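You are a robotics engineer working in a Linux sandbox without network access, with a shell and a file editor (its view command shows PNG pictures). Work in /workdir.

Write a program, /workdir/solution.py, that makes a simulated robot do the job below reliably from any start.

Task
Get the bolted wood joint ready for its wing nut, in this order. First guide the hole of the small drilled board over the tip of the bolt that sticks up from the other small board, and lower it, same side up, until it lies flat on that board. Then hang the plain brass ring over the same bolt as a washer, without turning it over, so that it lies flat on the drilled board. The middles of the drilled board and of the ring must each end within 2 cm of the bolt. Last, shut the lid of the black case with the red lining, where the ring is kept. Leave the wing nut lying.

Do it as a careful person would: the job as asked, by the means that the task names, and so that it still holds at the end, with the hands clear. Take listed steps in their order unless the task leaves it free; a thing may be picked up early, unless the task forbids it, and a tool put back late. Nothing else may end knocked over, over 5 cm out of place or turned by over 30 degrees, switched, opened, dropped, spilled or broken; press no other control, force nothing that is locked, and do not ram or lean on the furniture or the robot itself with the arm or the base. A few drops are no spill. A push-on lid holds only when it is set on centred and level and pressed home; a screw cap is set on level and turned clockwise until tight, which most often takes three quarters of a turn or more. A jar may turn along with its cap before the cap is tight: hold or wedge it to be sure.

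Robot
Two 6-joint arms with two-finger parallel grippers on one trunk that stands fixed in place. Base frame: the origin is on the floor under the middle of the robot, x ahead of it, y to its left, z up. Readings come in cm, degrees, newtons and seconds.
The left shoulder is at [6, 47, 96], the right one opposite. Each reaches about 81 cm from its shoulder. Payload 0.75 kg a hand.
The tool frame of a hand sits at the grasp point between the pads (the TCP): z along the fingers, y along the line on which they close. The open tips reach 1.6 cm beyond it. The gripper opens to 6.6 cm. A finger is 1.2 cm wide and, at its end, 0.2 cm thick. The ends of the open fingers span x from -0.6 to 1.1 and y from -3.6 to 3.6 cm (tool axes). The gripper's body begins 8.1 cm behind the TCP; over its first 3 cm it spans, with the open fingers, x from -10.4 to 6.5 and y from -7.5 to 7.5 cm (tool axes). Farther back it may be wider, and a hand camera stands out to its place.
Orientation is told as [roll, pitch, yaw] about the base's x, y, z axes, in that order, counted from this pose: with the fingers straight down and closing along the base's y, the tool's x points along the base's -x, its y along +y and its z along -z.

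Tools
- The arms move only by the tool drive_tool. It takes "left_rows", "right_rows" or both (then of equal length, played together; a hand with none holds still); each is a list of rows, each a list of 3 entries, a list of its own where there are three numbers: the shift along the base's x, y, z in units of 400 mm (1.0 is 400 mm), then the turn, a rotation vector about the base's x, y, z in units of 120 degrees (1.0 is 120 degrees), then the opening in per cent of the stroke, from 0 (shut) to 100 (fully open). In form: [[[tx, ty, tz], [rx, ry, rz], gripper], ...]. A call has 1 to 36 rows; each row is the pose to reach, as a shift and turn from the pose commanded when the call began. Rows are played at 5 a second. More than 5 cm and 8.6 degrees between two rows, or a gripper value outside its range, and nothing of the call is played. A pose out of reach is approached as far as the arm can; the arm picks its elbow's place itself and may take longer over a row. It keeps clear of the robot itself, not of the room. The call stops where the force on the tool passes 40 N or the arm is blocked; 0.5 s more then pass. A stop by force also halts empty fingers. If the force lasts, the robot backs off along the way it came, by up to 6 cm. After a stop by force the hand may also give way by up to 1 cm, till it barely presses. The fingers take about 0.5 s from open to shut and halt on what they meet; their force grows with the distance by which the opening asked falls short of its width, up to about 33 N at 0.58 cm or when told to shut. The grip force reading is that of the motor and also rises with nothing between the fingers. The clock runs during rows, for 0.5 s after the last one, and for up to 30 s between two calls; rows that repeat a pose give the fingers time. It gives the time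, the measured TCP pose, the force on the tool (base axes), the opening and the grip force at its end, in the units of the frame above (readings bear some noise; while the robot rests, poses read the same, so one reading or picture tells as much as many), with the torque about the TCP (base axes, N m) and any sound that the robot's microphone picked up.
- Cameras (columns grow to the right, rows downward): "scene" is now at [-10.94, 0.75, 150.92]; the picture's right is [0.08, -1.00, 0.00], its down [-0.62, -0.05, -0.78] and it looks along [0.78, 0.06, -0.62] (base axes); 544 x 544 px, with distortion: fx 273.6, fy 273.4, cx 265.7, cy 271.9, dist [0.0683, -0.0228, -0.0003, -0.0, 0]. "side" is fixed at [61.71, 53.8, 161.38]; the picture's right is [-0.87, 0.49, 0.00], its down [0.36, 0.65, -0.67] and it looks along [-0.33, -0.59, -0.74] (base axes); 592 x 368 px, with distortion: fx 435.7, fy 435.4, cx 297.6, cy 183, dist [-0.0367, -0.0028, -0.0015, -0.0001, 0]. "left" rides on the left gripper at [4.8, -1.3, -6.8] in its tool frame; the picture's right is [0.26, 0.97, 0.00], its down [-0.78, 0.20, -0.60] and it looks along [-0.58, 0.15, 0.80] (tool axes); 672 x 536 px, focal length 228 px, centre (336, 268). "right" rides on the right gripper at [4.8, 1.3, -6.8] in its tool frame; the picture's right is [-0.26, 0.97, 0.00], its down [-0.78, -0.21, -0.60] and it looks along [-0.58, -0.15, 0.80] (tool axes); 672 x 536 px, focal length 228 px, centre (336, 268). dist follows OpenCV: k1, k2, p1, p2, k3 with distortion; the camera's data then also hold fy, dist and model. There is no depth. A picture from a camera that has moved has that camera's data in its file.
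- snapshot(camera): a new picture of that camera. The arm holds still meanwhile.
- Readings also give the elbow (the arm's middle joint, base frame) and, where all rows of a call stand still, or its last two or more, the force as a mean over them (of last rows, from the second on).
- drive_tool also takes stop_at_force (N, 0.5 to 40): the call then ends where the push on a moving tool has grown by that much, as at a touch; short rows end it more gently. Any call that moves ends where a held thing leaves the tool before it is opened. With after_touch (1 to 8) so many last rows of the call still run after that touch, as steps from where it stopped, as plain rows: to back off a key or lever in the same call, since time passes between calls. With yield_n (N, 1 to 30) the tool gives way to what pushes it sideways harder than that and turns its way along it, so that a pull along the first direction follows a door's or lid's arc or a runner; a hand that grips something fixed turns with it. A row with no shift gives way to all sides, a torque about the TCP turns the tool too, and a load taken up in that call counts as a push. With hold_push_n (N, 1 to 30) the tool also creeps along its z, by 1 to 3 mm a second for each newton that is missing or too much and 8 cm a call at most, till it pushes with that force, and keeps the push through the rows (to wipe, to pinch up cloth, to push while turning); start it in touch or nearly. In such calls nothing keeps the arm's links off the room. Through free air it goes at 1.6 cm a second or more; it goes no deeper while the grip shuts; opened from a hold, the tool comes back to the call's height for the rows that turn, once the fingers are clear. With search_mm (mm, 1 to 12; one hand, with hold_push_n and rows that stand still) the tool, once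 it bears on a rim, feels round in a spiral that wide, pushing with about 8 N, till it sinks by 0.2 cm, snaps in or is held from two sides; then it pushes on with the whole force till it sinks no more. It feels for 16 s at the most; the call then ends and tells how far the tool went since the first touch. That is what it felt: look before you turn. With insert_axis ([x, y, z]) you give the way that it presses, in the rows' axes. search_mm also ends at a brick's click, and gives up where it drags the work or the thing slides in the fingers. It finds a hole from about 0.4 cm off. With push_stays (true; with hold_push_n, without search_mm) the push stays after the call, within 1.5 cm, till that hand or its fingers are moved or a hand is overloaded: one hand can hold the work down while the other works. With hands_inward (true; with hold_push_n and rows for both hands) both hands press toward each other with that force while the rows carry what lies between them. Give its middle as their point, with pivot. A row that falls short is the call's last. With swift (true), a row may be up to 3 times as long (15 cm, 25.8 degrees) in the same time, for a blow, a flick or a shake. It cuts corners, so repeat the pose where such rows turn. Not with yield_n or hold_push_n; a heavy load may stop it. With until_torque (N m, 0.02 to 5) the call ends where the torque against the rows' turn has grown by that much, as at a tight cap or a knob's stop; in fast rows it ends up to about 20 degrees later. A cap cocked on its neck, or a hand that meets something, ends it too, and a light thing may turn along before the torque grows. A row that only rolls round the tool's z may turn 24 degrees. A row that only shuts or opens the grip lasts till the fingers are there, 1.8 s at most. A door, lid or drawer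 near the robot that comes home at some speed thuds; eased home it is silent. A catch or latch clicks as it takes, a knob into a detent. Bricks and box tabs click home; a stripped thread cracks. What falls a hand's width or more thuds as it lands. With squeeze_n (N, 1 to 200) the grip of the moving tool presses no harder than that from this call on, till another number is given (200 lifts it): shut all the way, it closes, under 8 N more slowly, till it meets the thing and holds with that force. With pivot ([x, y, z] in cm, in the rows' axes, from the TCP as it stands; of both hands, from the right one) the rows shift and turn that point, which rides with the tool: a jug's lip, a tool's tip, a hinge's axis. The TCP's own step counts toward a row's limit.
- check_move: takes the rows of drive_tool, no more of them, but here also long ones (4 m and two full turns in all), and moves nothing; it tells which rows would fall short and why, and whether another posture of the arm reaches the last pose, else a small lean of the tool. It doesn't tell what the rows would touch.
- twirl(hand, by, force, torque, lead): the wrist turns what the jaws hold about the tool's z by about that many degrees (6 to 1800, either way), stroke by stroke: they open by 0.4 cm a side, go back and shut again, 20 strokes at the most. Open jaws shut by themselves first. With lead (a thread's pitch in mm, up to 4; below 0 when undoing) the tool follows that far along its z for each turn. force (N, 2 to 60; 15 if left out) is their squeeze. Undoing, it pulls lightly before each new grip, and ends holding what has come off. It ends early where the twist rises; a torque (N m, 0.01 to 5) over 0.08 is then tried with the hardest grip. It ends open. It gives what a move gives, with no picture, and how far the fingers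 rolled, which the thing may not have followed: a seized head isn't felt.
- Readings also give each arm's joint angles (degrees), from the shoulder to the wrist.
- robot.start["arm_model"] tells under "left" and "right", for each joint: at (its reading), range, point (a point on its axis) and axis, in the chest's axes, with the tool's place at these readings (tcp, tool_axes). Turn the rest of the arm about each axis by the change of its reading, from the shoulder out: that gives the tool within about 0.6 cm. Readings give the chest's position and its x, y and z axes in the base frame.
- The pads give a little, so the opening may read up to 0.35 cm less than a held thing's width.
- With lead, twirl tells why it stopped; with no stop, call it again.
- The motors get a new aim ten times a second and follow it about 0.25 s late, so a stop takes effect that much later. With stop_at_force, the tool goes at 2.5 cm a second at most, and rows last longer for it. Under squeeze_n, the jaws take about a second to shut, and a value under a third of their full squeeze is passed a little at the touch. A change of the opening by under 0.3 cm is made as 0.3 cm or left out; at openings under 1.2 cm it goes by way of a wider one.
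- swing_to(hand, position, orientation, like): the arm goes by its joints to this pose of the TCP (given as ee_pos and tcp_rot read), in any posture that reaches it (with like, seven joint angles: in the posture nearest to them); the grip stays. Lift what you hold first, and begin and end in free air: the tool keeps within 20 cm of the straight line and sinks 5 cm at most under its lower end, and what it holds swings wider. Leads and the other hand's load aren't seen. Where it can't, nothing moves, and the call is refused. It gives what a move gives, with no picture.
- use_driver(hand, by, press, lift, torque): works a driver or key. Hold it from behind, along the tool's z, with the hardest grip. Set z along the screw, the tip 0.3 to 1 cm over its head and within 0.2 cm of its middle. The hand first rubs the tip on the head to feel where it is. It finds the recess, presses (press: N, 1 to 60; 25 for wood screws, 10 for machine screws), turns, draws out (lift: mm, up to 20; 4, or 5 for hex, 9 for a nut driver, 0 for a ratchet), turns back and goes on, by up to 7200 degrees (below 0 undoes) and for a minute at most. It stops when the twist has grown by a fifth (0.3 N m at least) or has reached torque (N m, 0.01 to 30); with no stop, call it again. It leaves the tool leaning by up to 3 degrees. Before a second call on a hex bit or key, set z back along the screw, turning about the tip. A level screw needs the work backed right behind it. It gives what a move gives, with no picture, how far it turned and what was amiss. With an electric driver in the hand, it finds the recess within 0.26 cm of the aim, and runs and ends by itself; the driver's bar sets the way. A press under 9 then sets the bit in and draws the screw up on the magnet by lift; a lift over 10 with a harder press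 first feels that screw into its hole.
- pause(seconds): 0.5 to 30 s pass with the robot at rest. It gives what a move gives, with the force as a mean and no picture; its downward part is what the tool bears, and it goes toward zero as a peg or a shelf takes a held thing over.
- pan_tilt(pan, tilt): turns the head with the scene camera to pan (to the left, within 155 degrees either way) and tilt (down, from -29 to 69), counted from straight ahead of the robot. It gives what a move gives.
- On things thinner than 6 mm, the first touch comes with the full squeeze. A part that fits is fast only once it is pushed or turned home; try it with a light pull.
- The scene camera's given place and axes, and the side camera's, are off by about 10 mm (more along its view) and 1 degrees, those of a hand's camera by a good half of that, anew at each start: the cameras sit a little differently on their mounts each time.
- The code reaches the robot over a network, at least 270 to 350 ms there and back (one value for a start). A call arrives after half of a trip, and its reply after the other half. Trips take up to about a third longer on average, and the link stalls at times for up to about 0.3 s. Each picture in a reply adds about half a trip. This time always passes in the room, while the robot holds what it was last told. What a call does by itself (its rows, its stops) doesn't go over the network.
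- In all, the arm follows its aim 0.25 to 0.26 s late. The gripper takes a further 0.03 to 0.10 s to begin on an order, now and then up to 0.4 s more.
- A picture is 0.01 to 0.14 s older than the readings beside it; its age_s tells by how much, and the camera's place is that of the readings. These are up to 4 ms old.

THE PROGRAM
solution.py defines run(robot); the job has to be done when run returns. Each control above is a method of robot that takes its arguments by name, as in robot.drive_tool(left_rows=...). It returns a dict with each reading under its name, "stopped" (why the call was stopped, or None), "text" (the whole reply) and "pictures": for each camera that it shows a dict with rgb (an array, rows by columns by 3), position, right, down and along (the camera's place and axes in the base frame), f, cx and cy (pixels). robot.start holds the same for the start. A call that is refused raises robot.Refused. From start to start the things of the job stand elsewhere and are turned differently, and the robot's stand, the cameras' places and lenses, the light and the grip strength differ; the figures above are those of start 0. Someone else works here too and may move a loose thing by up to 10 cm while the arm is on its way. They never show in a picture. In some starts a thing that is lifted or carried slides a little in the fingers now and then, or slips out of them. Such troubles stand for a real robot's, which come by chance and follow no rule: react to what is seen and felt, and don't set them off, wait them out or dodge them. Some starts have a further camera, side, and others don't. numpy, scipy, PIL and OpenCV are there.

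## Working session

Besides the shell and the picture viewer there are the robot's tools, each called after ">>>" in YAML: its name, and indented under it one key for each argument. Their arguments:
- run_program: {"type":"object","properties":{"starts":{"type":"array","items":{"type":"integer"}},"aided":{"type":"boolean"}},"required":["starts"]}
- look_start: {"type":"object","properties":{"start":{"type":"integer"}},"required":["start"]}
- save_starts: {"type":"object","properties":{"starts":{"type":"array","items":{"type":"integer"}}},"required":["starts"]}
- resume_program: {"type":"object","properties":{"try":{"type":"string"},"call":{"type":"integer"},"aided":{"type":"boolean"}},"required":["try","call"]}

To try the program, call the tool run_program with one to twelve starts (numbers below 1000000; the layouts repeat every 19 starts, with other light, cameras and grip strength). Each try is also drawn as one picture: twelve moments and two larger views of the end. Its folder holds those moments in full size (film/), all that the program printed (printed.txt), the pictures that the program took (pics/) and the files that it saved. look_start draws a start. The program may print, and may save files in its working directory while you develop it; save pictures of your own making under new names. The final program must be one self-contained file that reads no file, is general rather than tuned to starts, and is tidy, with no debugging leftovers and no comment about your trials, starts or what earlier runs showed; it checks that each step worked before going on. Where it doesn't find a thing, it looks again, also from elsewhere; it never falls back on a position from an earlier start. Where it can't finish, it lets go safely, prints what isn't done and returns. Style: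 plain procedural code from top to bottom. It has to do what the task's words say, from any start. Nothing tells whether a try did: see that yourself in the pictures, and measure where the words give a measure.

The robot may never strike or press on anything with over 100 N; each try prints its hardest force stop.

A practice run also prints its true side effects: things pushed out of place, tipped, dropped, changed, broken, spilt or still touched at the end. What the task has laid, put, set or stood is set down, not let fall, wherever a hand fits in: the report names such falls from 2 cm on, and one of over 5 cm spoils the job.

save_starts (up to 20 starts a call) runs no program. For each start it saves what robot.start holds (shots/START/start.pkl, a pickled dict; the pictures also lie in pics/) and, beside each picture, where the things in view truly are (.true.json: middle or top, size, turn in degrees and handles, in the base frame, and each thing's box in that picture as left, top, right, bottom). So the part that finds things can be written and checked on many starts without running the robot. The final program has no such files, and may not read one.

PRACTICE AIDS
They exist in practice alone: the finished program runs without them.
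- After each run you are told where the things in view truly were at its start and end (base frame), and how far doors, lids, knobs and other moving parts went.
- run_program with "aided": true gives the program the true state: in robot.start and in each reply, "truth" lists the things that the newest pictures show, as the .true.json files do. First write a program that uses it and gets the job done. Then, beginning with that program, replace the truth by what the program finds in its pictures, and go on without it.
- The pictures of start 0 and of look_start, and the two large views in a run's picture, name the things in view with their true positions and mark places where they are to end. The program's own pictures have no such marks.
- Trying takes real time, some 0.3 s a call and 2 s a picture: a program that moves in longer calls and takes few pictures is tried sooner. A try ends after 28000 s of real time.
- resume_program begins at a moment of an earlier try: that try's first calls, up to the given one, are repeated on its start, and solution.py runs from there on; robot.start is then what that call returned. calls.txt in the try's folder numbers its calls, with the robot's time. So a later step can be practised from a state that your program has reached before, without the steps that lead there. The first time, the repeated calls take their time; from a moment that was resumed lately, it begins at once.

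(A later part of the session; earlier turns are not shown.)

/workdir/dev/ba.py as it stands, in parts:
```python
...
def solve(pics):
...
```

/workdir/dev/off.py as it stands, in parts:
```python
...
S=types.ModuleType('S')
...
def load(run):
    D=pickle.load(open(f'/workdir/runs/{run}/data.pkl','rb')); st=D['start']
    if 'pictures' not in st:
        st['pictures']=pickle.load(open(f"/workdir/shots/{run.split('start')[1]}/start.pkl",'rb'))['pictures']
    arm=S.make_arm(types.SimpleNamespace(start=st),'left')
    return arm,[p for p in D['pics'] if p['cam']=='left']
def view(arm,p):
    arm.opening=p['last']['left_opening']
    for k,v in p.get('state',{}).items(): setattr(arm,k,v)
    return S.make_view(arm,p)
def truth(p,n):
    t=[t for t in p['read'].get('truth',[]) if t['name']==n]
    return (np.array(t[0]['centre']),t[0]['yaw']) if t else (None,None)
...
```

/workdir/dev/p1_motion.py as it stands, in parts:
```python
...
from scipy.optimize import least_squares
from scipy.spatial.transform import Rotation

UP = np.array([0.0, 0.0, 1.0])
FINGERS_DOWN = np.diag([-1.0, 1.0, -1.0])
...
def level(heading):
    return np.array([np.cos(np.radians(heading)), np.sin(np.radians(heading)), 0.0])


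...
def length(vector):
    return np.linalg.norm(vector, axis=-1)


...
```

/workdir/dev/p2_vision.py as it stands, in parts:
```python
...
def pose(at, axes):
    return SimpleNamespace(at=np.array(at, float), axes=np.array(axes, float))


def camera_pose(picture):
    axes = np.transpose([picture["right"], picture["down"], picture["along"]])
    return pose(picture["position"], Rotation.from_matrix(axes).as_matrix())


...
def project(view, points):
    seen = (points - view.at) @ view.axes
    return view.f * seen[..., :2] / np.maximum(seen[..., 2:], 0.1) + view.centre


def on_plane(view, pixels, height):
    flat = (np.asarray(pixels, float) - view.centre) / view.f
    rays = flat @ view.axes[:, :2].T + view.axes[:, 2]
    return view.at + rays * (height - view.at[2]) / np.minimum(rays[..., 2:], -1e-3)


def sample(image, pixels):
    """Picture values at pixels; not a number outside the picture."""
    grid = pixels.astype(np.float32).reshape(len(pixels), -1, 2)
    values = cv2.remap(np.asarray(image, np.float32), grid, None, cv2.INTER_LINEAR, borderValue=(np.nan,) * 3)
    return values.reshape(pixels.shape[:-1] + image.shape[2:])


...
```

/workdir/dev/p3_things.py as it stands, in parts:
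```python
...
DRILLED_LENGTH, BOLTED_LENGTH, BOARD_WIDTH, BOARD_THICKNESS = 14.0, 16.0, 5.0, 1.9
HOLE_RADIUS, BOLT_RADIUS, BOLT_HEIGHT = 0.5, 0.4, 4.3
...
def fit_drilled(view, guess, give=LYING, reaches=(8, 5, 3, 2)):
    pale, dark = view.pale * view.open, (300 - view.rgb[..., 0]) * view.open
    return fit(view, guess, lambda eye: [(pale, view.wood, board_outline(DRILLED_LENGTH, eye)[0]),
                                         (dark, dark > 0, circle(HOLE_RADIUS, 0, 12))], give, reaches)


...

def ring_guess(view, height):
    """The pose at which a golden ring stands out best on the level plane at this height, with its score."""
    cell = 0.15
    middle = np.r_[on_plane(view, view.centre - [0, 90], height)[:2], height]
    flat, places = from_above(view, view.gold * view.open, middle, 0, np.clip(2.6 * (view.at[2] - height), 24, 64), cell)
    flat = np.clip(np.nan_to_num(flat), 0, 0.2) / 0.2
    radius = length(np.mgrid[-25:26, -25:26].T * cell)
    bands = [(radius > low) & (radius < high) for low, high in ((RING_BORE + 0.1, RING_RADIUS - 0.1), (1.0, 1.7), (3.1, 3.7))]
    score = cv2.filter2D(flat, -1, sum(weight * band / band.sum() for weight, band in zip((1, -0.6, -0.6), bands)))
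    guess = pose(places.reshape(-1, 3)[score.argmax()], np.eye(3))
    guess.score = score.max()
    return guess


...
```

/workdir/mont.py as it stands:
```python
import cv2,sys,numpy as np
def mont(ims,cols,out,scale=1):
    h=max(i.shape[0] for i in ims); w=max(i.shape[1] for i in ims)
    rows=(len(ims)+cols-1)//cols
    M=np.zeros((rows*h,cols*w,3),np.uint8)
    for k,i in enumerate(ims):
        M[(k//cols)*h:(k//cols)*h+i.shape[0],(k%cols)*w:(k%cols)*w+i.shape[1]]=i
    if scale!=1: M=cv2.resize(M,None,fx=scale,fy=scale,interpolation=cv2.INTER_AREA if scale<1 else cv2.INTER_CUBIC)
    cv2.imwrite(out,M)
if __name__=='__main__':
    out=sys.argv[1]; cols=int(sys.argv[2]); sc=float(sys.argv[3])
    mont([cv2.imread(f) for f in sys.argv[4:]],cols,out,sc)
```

View /workdir/v/a.png

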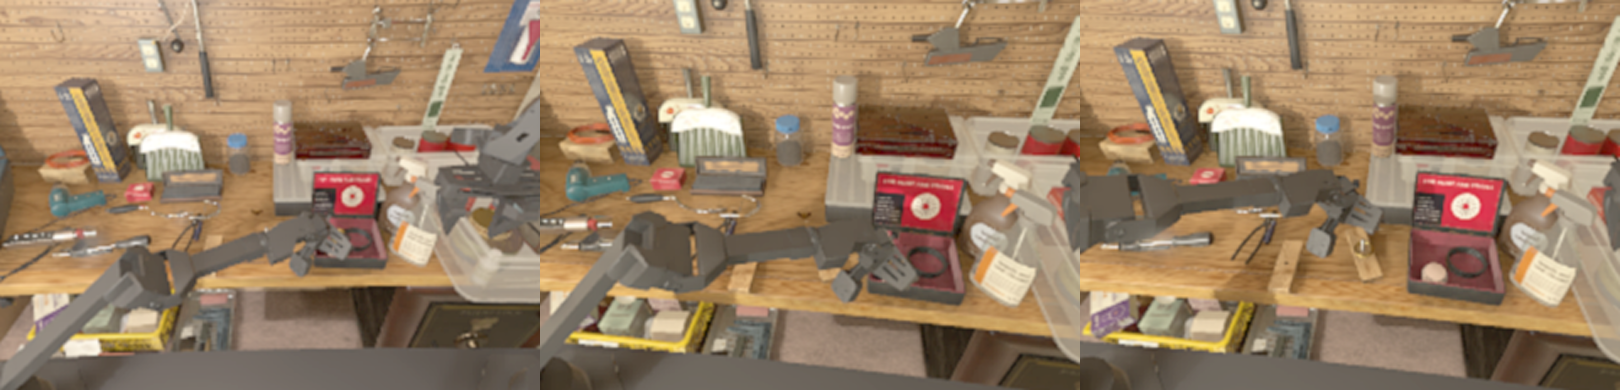

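```bash
cd /workdir/dev && python3 - <<'E'
s=open('p1_motion.py').read()
s=s.replace("from scipy.spatial.transform import Rotation\n","from scipy.spatial.transform import Rotation\nfrom scipy.special import expit\n")
open('p1_motion.py','w').write(s)
s=open('p3_things.py').read()
a=s.index('def ring_guess')
s=s[:a]+'''def find_tip(view, board, gap):
    """How far from the hole of a held board the bolt's tip lies, seen through it as a dark disc; None if it is not."""
    local = SimpleNamespace(f=view.f, centre=view.centre, **vars(relative(view, board)))
    pixels = project(view, board.at).round() + np.mgrid[-24:25, -24:25].reshape(2, -1).T
    pixels = pixels[length(on_plane(local, pixels, 0)) < HOLE_RADIUS + 0.1]
    top, bottom, below = (on_plane(local, pixels, -depth)[:, :2] for depth in (0, BOARD_THICKNESS, BOARD_THICKNESS + gap))
    shade = np.nan_to_num(sample(view.rgb[..., 0], pixels)) ** POW

    def explain(x):
        hole = expit((HOLE_RADIUS - length(top - x[:2])) / 0.02)
        through = hole * expit((HOLE_RADIUS - length(bottom - x[:2])) / 0.025)
        tip = through * expit((BOLT_RADIUS - length(below - x[:2] - x[2:])) / 0.025)
        regions = np.c_[1 - hole, hole - through, through - tip, tip]
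        shades = np.linalg.solve(regions.T @ regions + 0.01 * np.eye(4), regions.T @ shade)
        return regions @ shades - shade, shades, tip.sum()

    def cost(x):
        error, shades, area = explain(x)
        return error @ error if shades[3] < shades[2] and area > 8 else np.inf

    steps = np.arange(-0.9, 0.91, 0.075)
    x = min((np.array([0, 0, a, b]) for a in steps for b in steps), key=cost)
    x = least_squares(lambda x: np.r_[explain(x)[0] / shade.mean(), 10 * x[:2]], x, diff_step=None, x_scale=0.05, max_nfev=20).x
    error, (face, wall, wood, tip), area = explain(x)
    return x, np.array([face, wall, wood, tip]) ** (1 / POW), area, error.std() / shade.mean()


POW = 1


'''+s[a:]
open('p3_things.py','w').write(s)
s=open('p2_vision.py').read()
s=s.replace('''def camera_pose(picture):''','''def relative(thing, frame):
    return pose((thing.at - frame.at) @ frame.axes, frame.axes.T @ thing.axes)


def attached(thing, frame):
    return pose(frame.at + frame.axes @ thing.at, frame.axes @ thing.axes)


def camera_pose(picture):''')
open('p2_vision.py','w').write(s)
E
cat > t13.py <<'E'
from off import *
import time
for run in ('007_start0','007_start3','007_start7'):
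    arm,P=load(run)
    v=view(arm,P[8]); b=S.fit_drilled(v,S.pose(v.hand.at+.8*S.level(0),np.eye(3)),[1,1,1,3,3,3],(12,8,5,3,2)); held=S.relative(b,v.hand)
    for i in range(9,23):
        v=view(arm,P[i]); b=S.fit_drilled(v,S.attached(held,v.hand),[1,1,1,3,3,3])
        d=truth(P[i],'board with bolt')[0]-truth(P[i],'drilled board')[0]; gap=-d[2]-3.1-.95
        out=f'{run[4:]} {i:2} true {d[:2]} gap {gap:.1f} m{np.array(b.match)}'
        for S.POW in (1,.5):
            t0=time.time(); x,sh,area,rms=S.find_tip(v,b,max(gap,0)); out+=f' | {(b.axes@np.r_[x[2:],-gap])[:2]} {x[:2]} {sh.round(0)} a{area:.0f} {rms:.2f}'
        print(out)
print(time.time()-t0)
E
python3 t13.py
```

```text
start0  9 true [  5.2 -17.9] gap 1.3 m[1.   0.67] | [-0.32 -0.26] [ 0.02 -0.02] [125.  65. 119.  85.] a137 0.18 | [-0.33 -0.25] [ 0.02 -0.02] [124.  66. 119.  85.] a136 0.09
start0 10 true [0.  0.8] gap 2.1 m[0.9  0.67] | [ 0.36 -1.07] [-0.   -0.04] [159.  61. 162.  62.] a42 0.11 | [ 0.37 -1.1 ] [-0.   -0.03] [161.  61. 162.  53.] a34 0.06
start0 11 true [-0.2 -0.1] gap 1.3 m[0.7 1. ] | [-0.16 -0.16] [-0.01 -0.01] [159.  62. 135.  15.] a164 0.24 | [-0.17 -0.16] [-0.01 -0.01] [162.  61. 136.  19.] a161 0.13
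start0 12 true [0.2 0.1] gap 1.4 m[0.75 1.  ] | [0.22 0.04] [-0.   -0.02] [162.  68. 164.   0.] a70 0.18 | [0.22 0.05] [-0.   -0.02] [165.  66. 166.  14.] a68 0.10
start0 13 true [-0.2 -0.1] gap 1.4 m[0.65 1.  ] | [-0.16 -0.15] [-0.01 -0.01] [161.  63. 142.  14.] a152 0.22 | [-0.17 -0.15] [-0.01 -0.02] [164.  61. 143.  19.] a149 0.12
start0 14 true [0.2 0.1] gap 0.4 m[0.75 1.  ] | [0.19 0.07] [-0.01 -0.01] [149.  52. 130.  14.] a151 0.19 | [0.19 0.08] [-0.01 -0.01] [152.  51. 134.  19.] a148 0.11
start0 15 true [-0.3 -0.3] gap 0.3 m[0.75 1.  ] | [-0.27 -0.31] [-0.01 -0.01] [164.  49.  76.  23.] a195 0.18 | [-0.28 -0.33] [-0.01 -0.01] [168.  48.  77.  23.] a191 0.10
start0 16 true [ 0.1 -0.1] gap 0.2 m[0.75 1.  ] | [ 0.12 -0.13] [-0.01 -0.  ] [160.  46. 149.  20.] a274 0.19 | [ 0.13 -0.13] [-0.01 -0.01] [164.  45. 157.  23.] a272 0.11
start0 17 true [0.2 0.3] gap 0.6 m[0.75 1.  ] | [0.2  0.24] [-0.   -0.02] [157.  60. 146.  -1.] a63 0.17 | [0.2  0.24] [-0.01 -0.02] [160.  59. 148.  13.] a62 0.10
start0 18 true [-0.2 -0.1] gap 0.6 m[0.7 1. ] | [-0.22 -0.11] [-0.   -0.01] [153.  50. 105.  18.] a198 0.22 | [-0.23 -0.11] [-0.   -0.01] [157.  50. 105.  20.] a195 0.12
start0 19 true [0.3 0.2] gap 0.4 m[0.7 1. ] | [0.25 0.12] [-0.01 -0.01] [164.  59. 145.  13.] a122 0.18 | [0.26 0.12] [-0.01 -0.01] [167.  57. 148.  20.] a119 0.10
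start0 20 true [-0.1 -0.1] gap 0.3 m[0.65 1.  ] | [-0.1  -0.16] [-0.01 -0.  ] [154.  43.  88.  19.] a270 0.21 | [-0.11 -0.17] [-0.01 -0.  ] [158.  43.  89.  21.] a269 0.12
start0 21 true [-0.1 -0.1] gap 0.1 m[0.75 1.  ] | [-0.12 -0.14] [-0.01 -0.  ] [178.  48.  94.  26.] a273 0.21 | [-0.12 -0.15] [-0.01 -0.  ] [183.  47.  96.  27.] a273 0.11
start0 22 true [-0.1 -0.1] gap 0.1 m[0.7 1. ] | [-0.16 -0.1 ] [-0.01 -0.  ] [177.  50. 103.  26.] a255 0.21 | [-0.16 -0.1 ] [-0.01 -0.01] [182.  50. 105.  27.] a254 0.12
start3  9 true [  2.1 -14.5] gap 1.2 m[0.81 0.67] | [ 0.75 -0.11] [ 0.04 -0.  ] [116.  68. 127.  72.] a42 0.19 | [ 0.76 -0.11] [ 0.03 -0.  ] [114.  68. 127.  72.] a39 0.10
start3 10 true [0.8 0.4] gap 2.1 m[0.81 0.83] | [-0.5  -0.14] [-0.01 -0.02] [146.  63. 147. 136.] a82 0.07 | [-0.49 -0.12] [-0.01 -0.02] [148.  64. 148. 137.] a84 0.04
start3 11 true [-0.3 -0.2] gap 1.9 m[0.81 0.92] | [-0.33 -0.1 ] [ 0.01 -0.03] [166.  68. 108.  24.] a116 0.18 | [-0.35 -0.1 ] [ 0.01 -0.03] [169.  69. 106.  22.] a109 0.09
start3 12 true [0.1 0. ] gap 1.3 m[0.85 0.83] | [ 0.17 -0.01] [-0.   -0.02] [153.  50. 144.  21.] a160 0.10 | [0.18 0.01] [-0.   -0.03] [157.  51. 145.  21.] a154 0.06
start3 13 true [-0.2  0. ] gap 0.9 m[0.85 0.83] | [-0.16  0.04] [ 0.01 -0.03] [159.  58. 116.  19.] a156 0.18 | [-0.17  0.06] [ 0.01 -0.04] [163.  58. 114.  19.] a149 0.10
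start3 14 true [0. 0.] gap 0.3 m[0.89 0.83] | [0.01 0.  ] [ 0. -0.] [157.  46. 131.  25.] a224 0.18 | [0.01 0.  ] [ 0. -0.] [161.  46. 142.  24.] a224 0.11
start3 15 true [-0.4 -0.1] gap 0.4 m[0.89 1.  ] | [-0.43 -0.16] [ 0.   -0.02] [153.  54.  70.  15.] a119 0.15 | [-0.44 -0.16] [ 0.01 -0.02] [157.  54.  70.  15.] a115 0.09
start3 16 true [-0.1 -0.2] gap 0.2 m[0.89 0.83] | [-0.14 -0.19] [ 0.   -0.02] [156.  43.  64.  15.] a211 0.15 | [-0.14 -0.2 ] [-0.   -0.02] [161.  42.  66.  15.] a208 0.09
start3 17 true [0.  0.4] gap 0.4 m[0.85 0.92] | [0.04 0.45] [-0.   -0.03] [150.  56. 121.  20.] a56 0.10 | [0.04 0.47] [-0.   -0.03] [154.  56. 121.  20.] a51 0.06
start3 18 true [-0.3  0. ] gap 0.3 m[0.89 0.83] | [-0.24  0.06] [ 0.01 -0.03] [154.  49.  86.  17.] a165 0.19 | [-0.27  0.07] [ 0.01 -0.03] [159.  50.  84.  16.] a157 0.11
start3 19 true [0.1 0. ] gap 0.1 m[0.93 0.75] | [0.16 0.  ] [-0.01 -0.02] [153.  41. 124.  17.] a211 0.13 | [0.17 0.01] [-0.01 -0.03] [158.  41. 125.  18.] a205 0.09
start3 20 true [0. 0.] gap 0.3 m[0.93 0.75] | [-0.01 -0.05] [-0.   -0.02] [179.  50. 129.  21.] a234 0.15 | [-0.01 -0.05] [-0.   -0.02] [184.  50. 141.  22.] a233 0.10
start3 21 true [ 0.  -0.1] gap -0.1 m[0.89 0.75] | [-0.05 -0.1 ] [-0.01 -0.02] [161.  39.  88.  17.] a246 0.17 | [-0.05 -0.11] [-0.01 -0.01] [164.  38. 100.  17.] a245 0.11
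start3 22 true [0. 0.] gap -0.3 m[0.93 0.67] | [-0.05 -0.08] [-0.   -0.02] [170.  42.  95.  18.] a248 0.17 | [-0.05 -0.1 ] [-0.01 -0.01] [174.  41. 108.  19.] a248 0.11
start7  9 true [  5.  -10.5] gap 1.3 m[0.9  0.67] | [-0.41 -0.26] [0.01 0.  ] [117.  68.  95.  70.] a123 0.18 | [-0.41 -0.25] [0.01 0.  ] [116.  68.  95.  70.] a122 0.09
start7 10 true [0. 0.] gap 2.3 m[0.77 1.  ] | [0.08 0.  ] [-0.01 -0.01] [133.  52. 127.  23.] a125 0.12 | [0.08 0.01] [-0.01 -0.01] [135.  53. 128.  25.] a124 0.06
start7 11 true [0.  0.1] gap 1.7 m[0.77 1.  ] | [0.06 0.14] [-0.01 -0.02] [130.  52. 125.  19.] a107 0.12 | [0.07 0.15] [-0.01 -0.02] [132.  53. 126.  21.] a105 0.06
start7 12 true [-0.1 -0.1] gap 1.4 m[0.77 1.  ] | [-0.02 -0.07] [-0.01 -0.02] [133.  46. 122.  16.] a184 0.15 | [-0.02 -0.06] [-0.01 -0.02] [135.  47. 126.  18.] a183 0.08
start7 13 true [0. 0.] gap 0.9 m[0.73 1.  ] | [ 0.05 -0.01] [-0.  0.] [128.  41. 119.  16.] a185 0.15 | [ 0.05 -0.01] [-0.  0.] [131.  42. 122.  19.] a183 0.08
start7 14 true [0. 0.] gap 0.4 m[0.8 1. ] | [ 0.01 -0.04] [-0.01 -0.01] [141.  39. 115.  17.] a226 0.18 | [ 0.01 -0.04] [-0.01 -0.01] [144.  40. 121.  19.] a226 0.09
start7 15 true [-0.1  0. ] gap 0.4 m[0.76 1.  ] | [-0.06  0.03] [-0.01  0.01] [143.  40. 114.  16.] a212 0.18 | [-0.07  0.03] [-0.01  0.01] [146.  41. 117.  18.] a211 0.10
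start7 16 true [ 0.  -0.1] gap 0.4 m[0.8 1. ] | [ 0.01 -0.13] [-0.01 -0.01] [122.  34.  77.  14.] a230 0.20 | [ 0.01 -0.14] [-0.01 -0.01] [124.  35.  79.  15.] a230 0.10
start7 17 true [0.1 0.3] gap 0.6 m[0.77 1.  ] | [0.14 0.34] [-0.01 -0.01] [135.  50. 117.  13.] a85 0.13 | [0.14 0.35] [-0.01 -0.01] [138.  51. 118.  16.] a82 0.07
start7 18 true [-0.1  0. ] gap 0.4 m[0.7 1. ] | [-0.07 -0.01] [-0.01  0.  ] [138.  39. 102.  16.] a222 0.19 | [-0.07 -0.01] [-0.01  0.  ] [141.  39. 106.  18.] a222 0.10
start7 19 true [0.  0.1] gap 0.4 m[0.77 1.  ] | [0.03 0.08] [-0.01 -0.  ] [134.  41. 113.  15.] a194 0.16 | [0.03 0.08] [-0.01 -0.01] [137.  42. 116.  17.] a191 0.08
start7 20 true [0.  0.1] gap 0.4 m[0.8 1. ] | [0.04 0.05] [-0.01 -0.  ] [140.  40. 120.  17.] a201 0.16 | [0.04 0.05] [-0.01 -0.  ] [143.  41. 123.  19.] a199 0.08
start7 21 true [ 0.  -0.1] gap 0.1 m[0.8 1. ] | [ 0.01 -0.09] [-0.01  0.  ] [135.  31.  86.  16.] a242 0.20 | [ 0.01 -0.1 ] [-0.01  0.  ] [137.  32.  89.  18.] a242 0.10
start7 22 true [ 0.  -0.1] gap 0.1 m[0.77 1.  ] | [-0.01 -0.08] [-0.01 -0.  ] [143.  34.  89.  19.] a243 0.20 | [-0.02 -0.09] [-0.01  0.  ] [146.  34.  94.  21.] a243 0.11
0.08324265480041504
```

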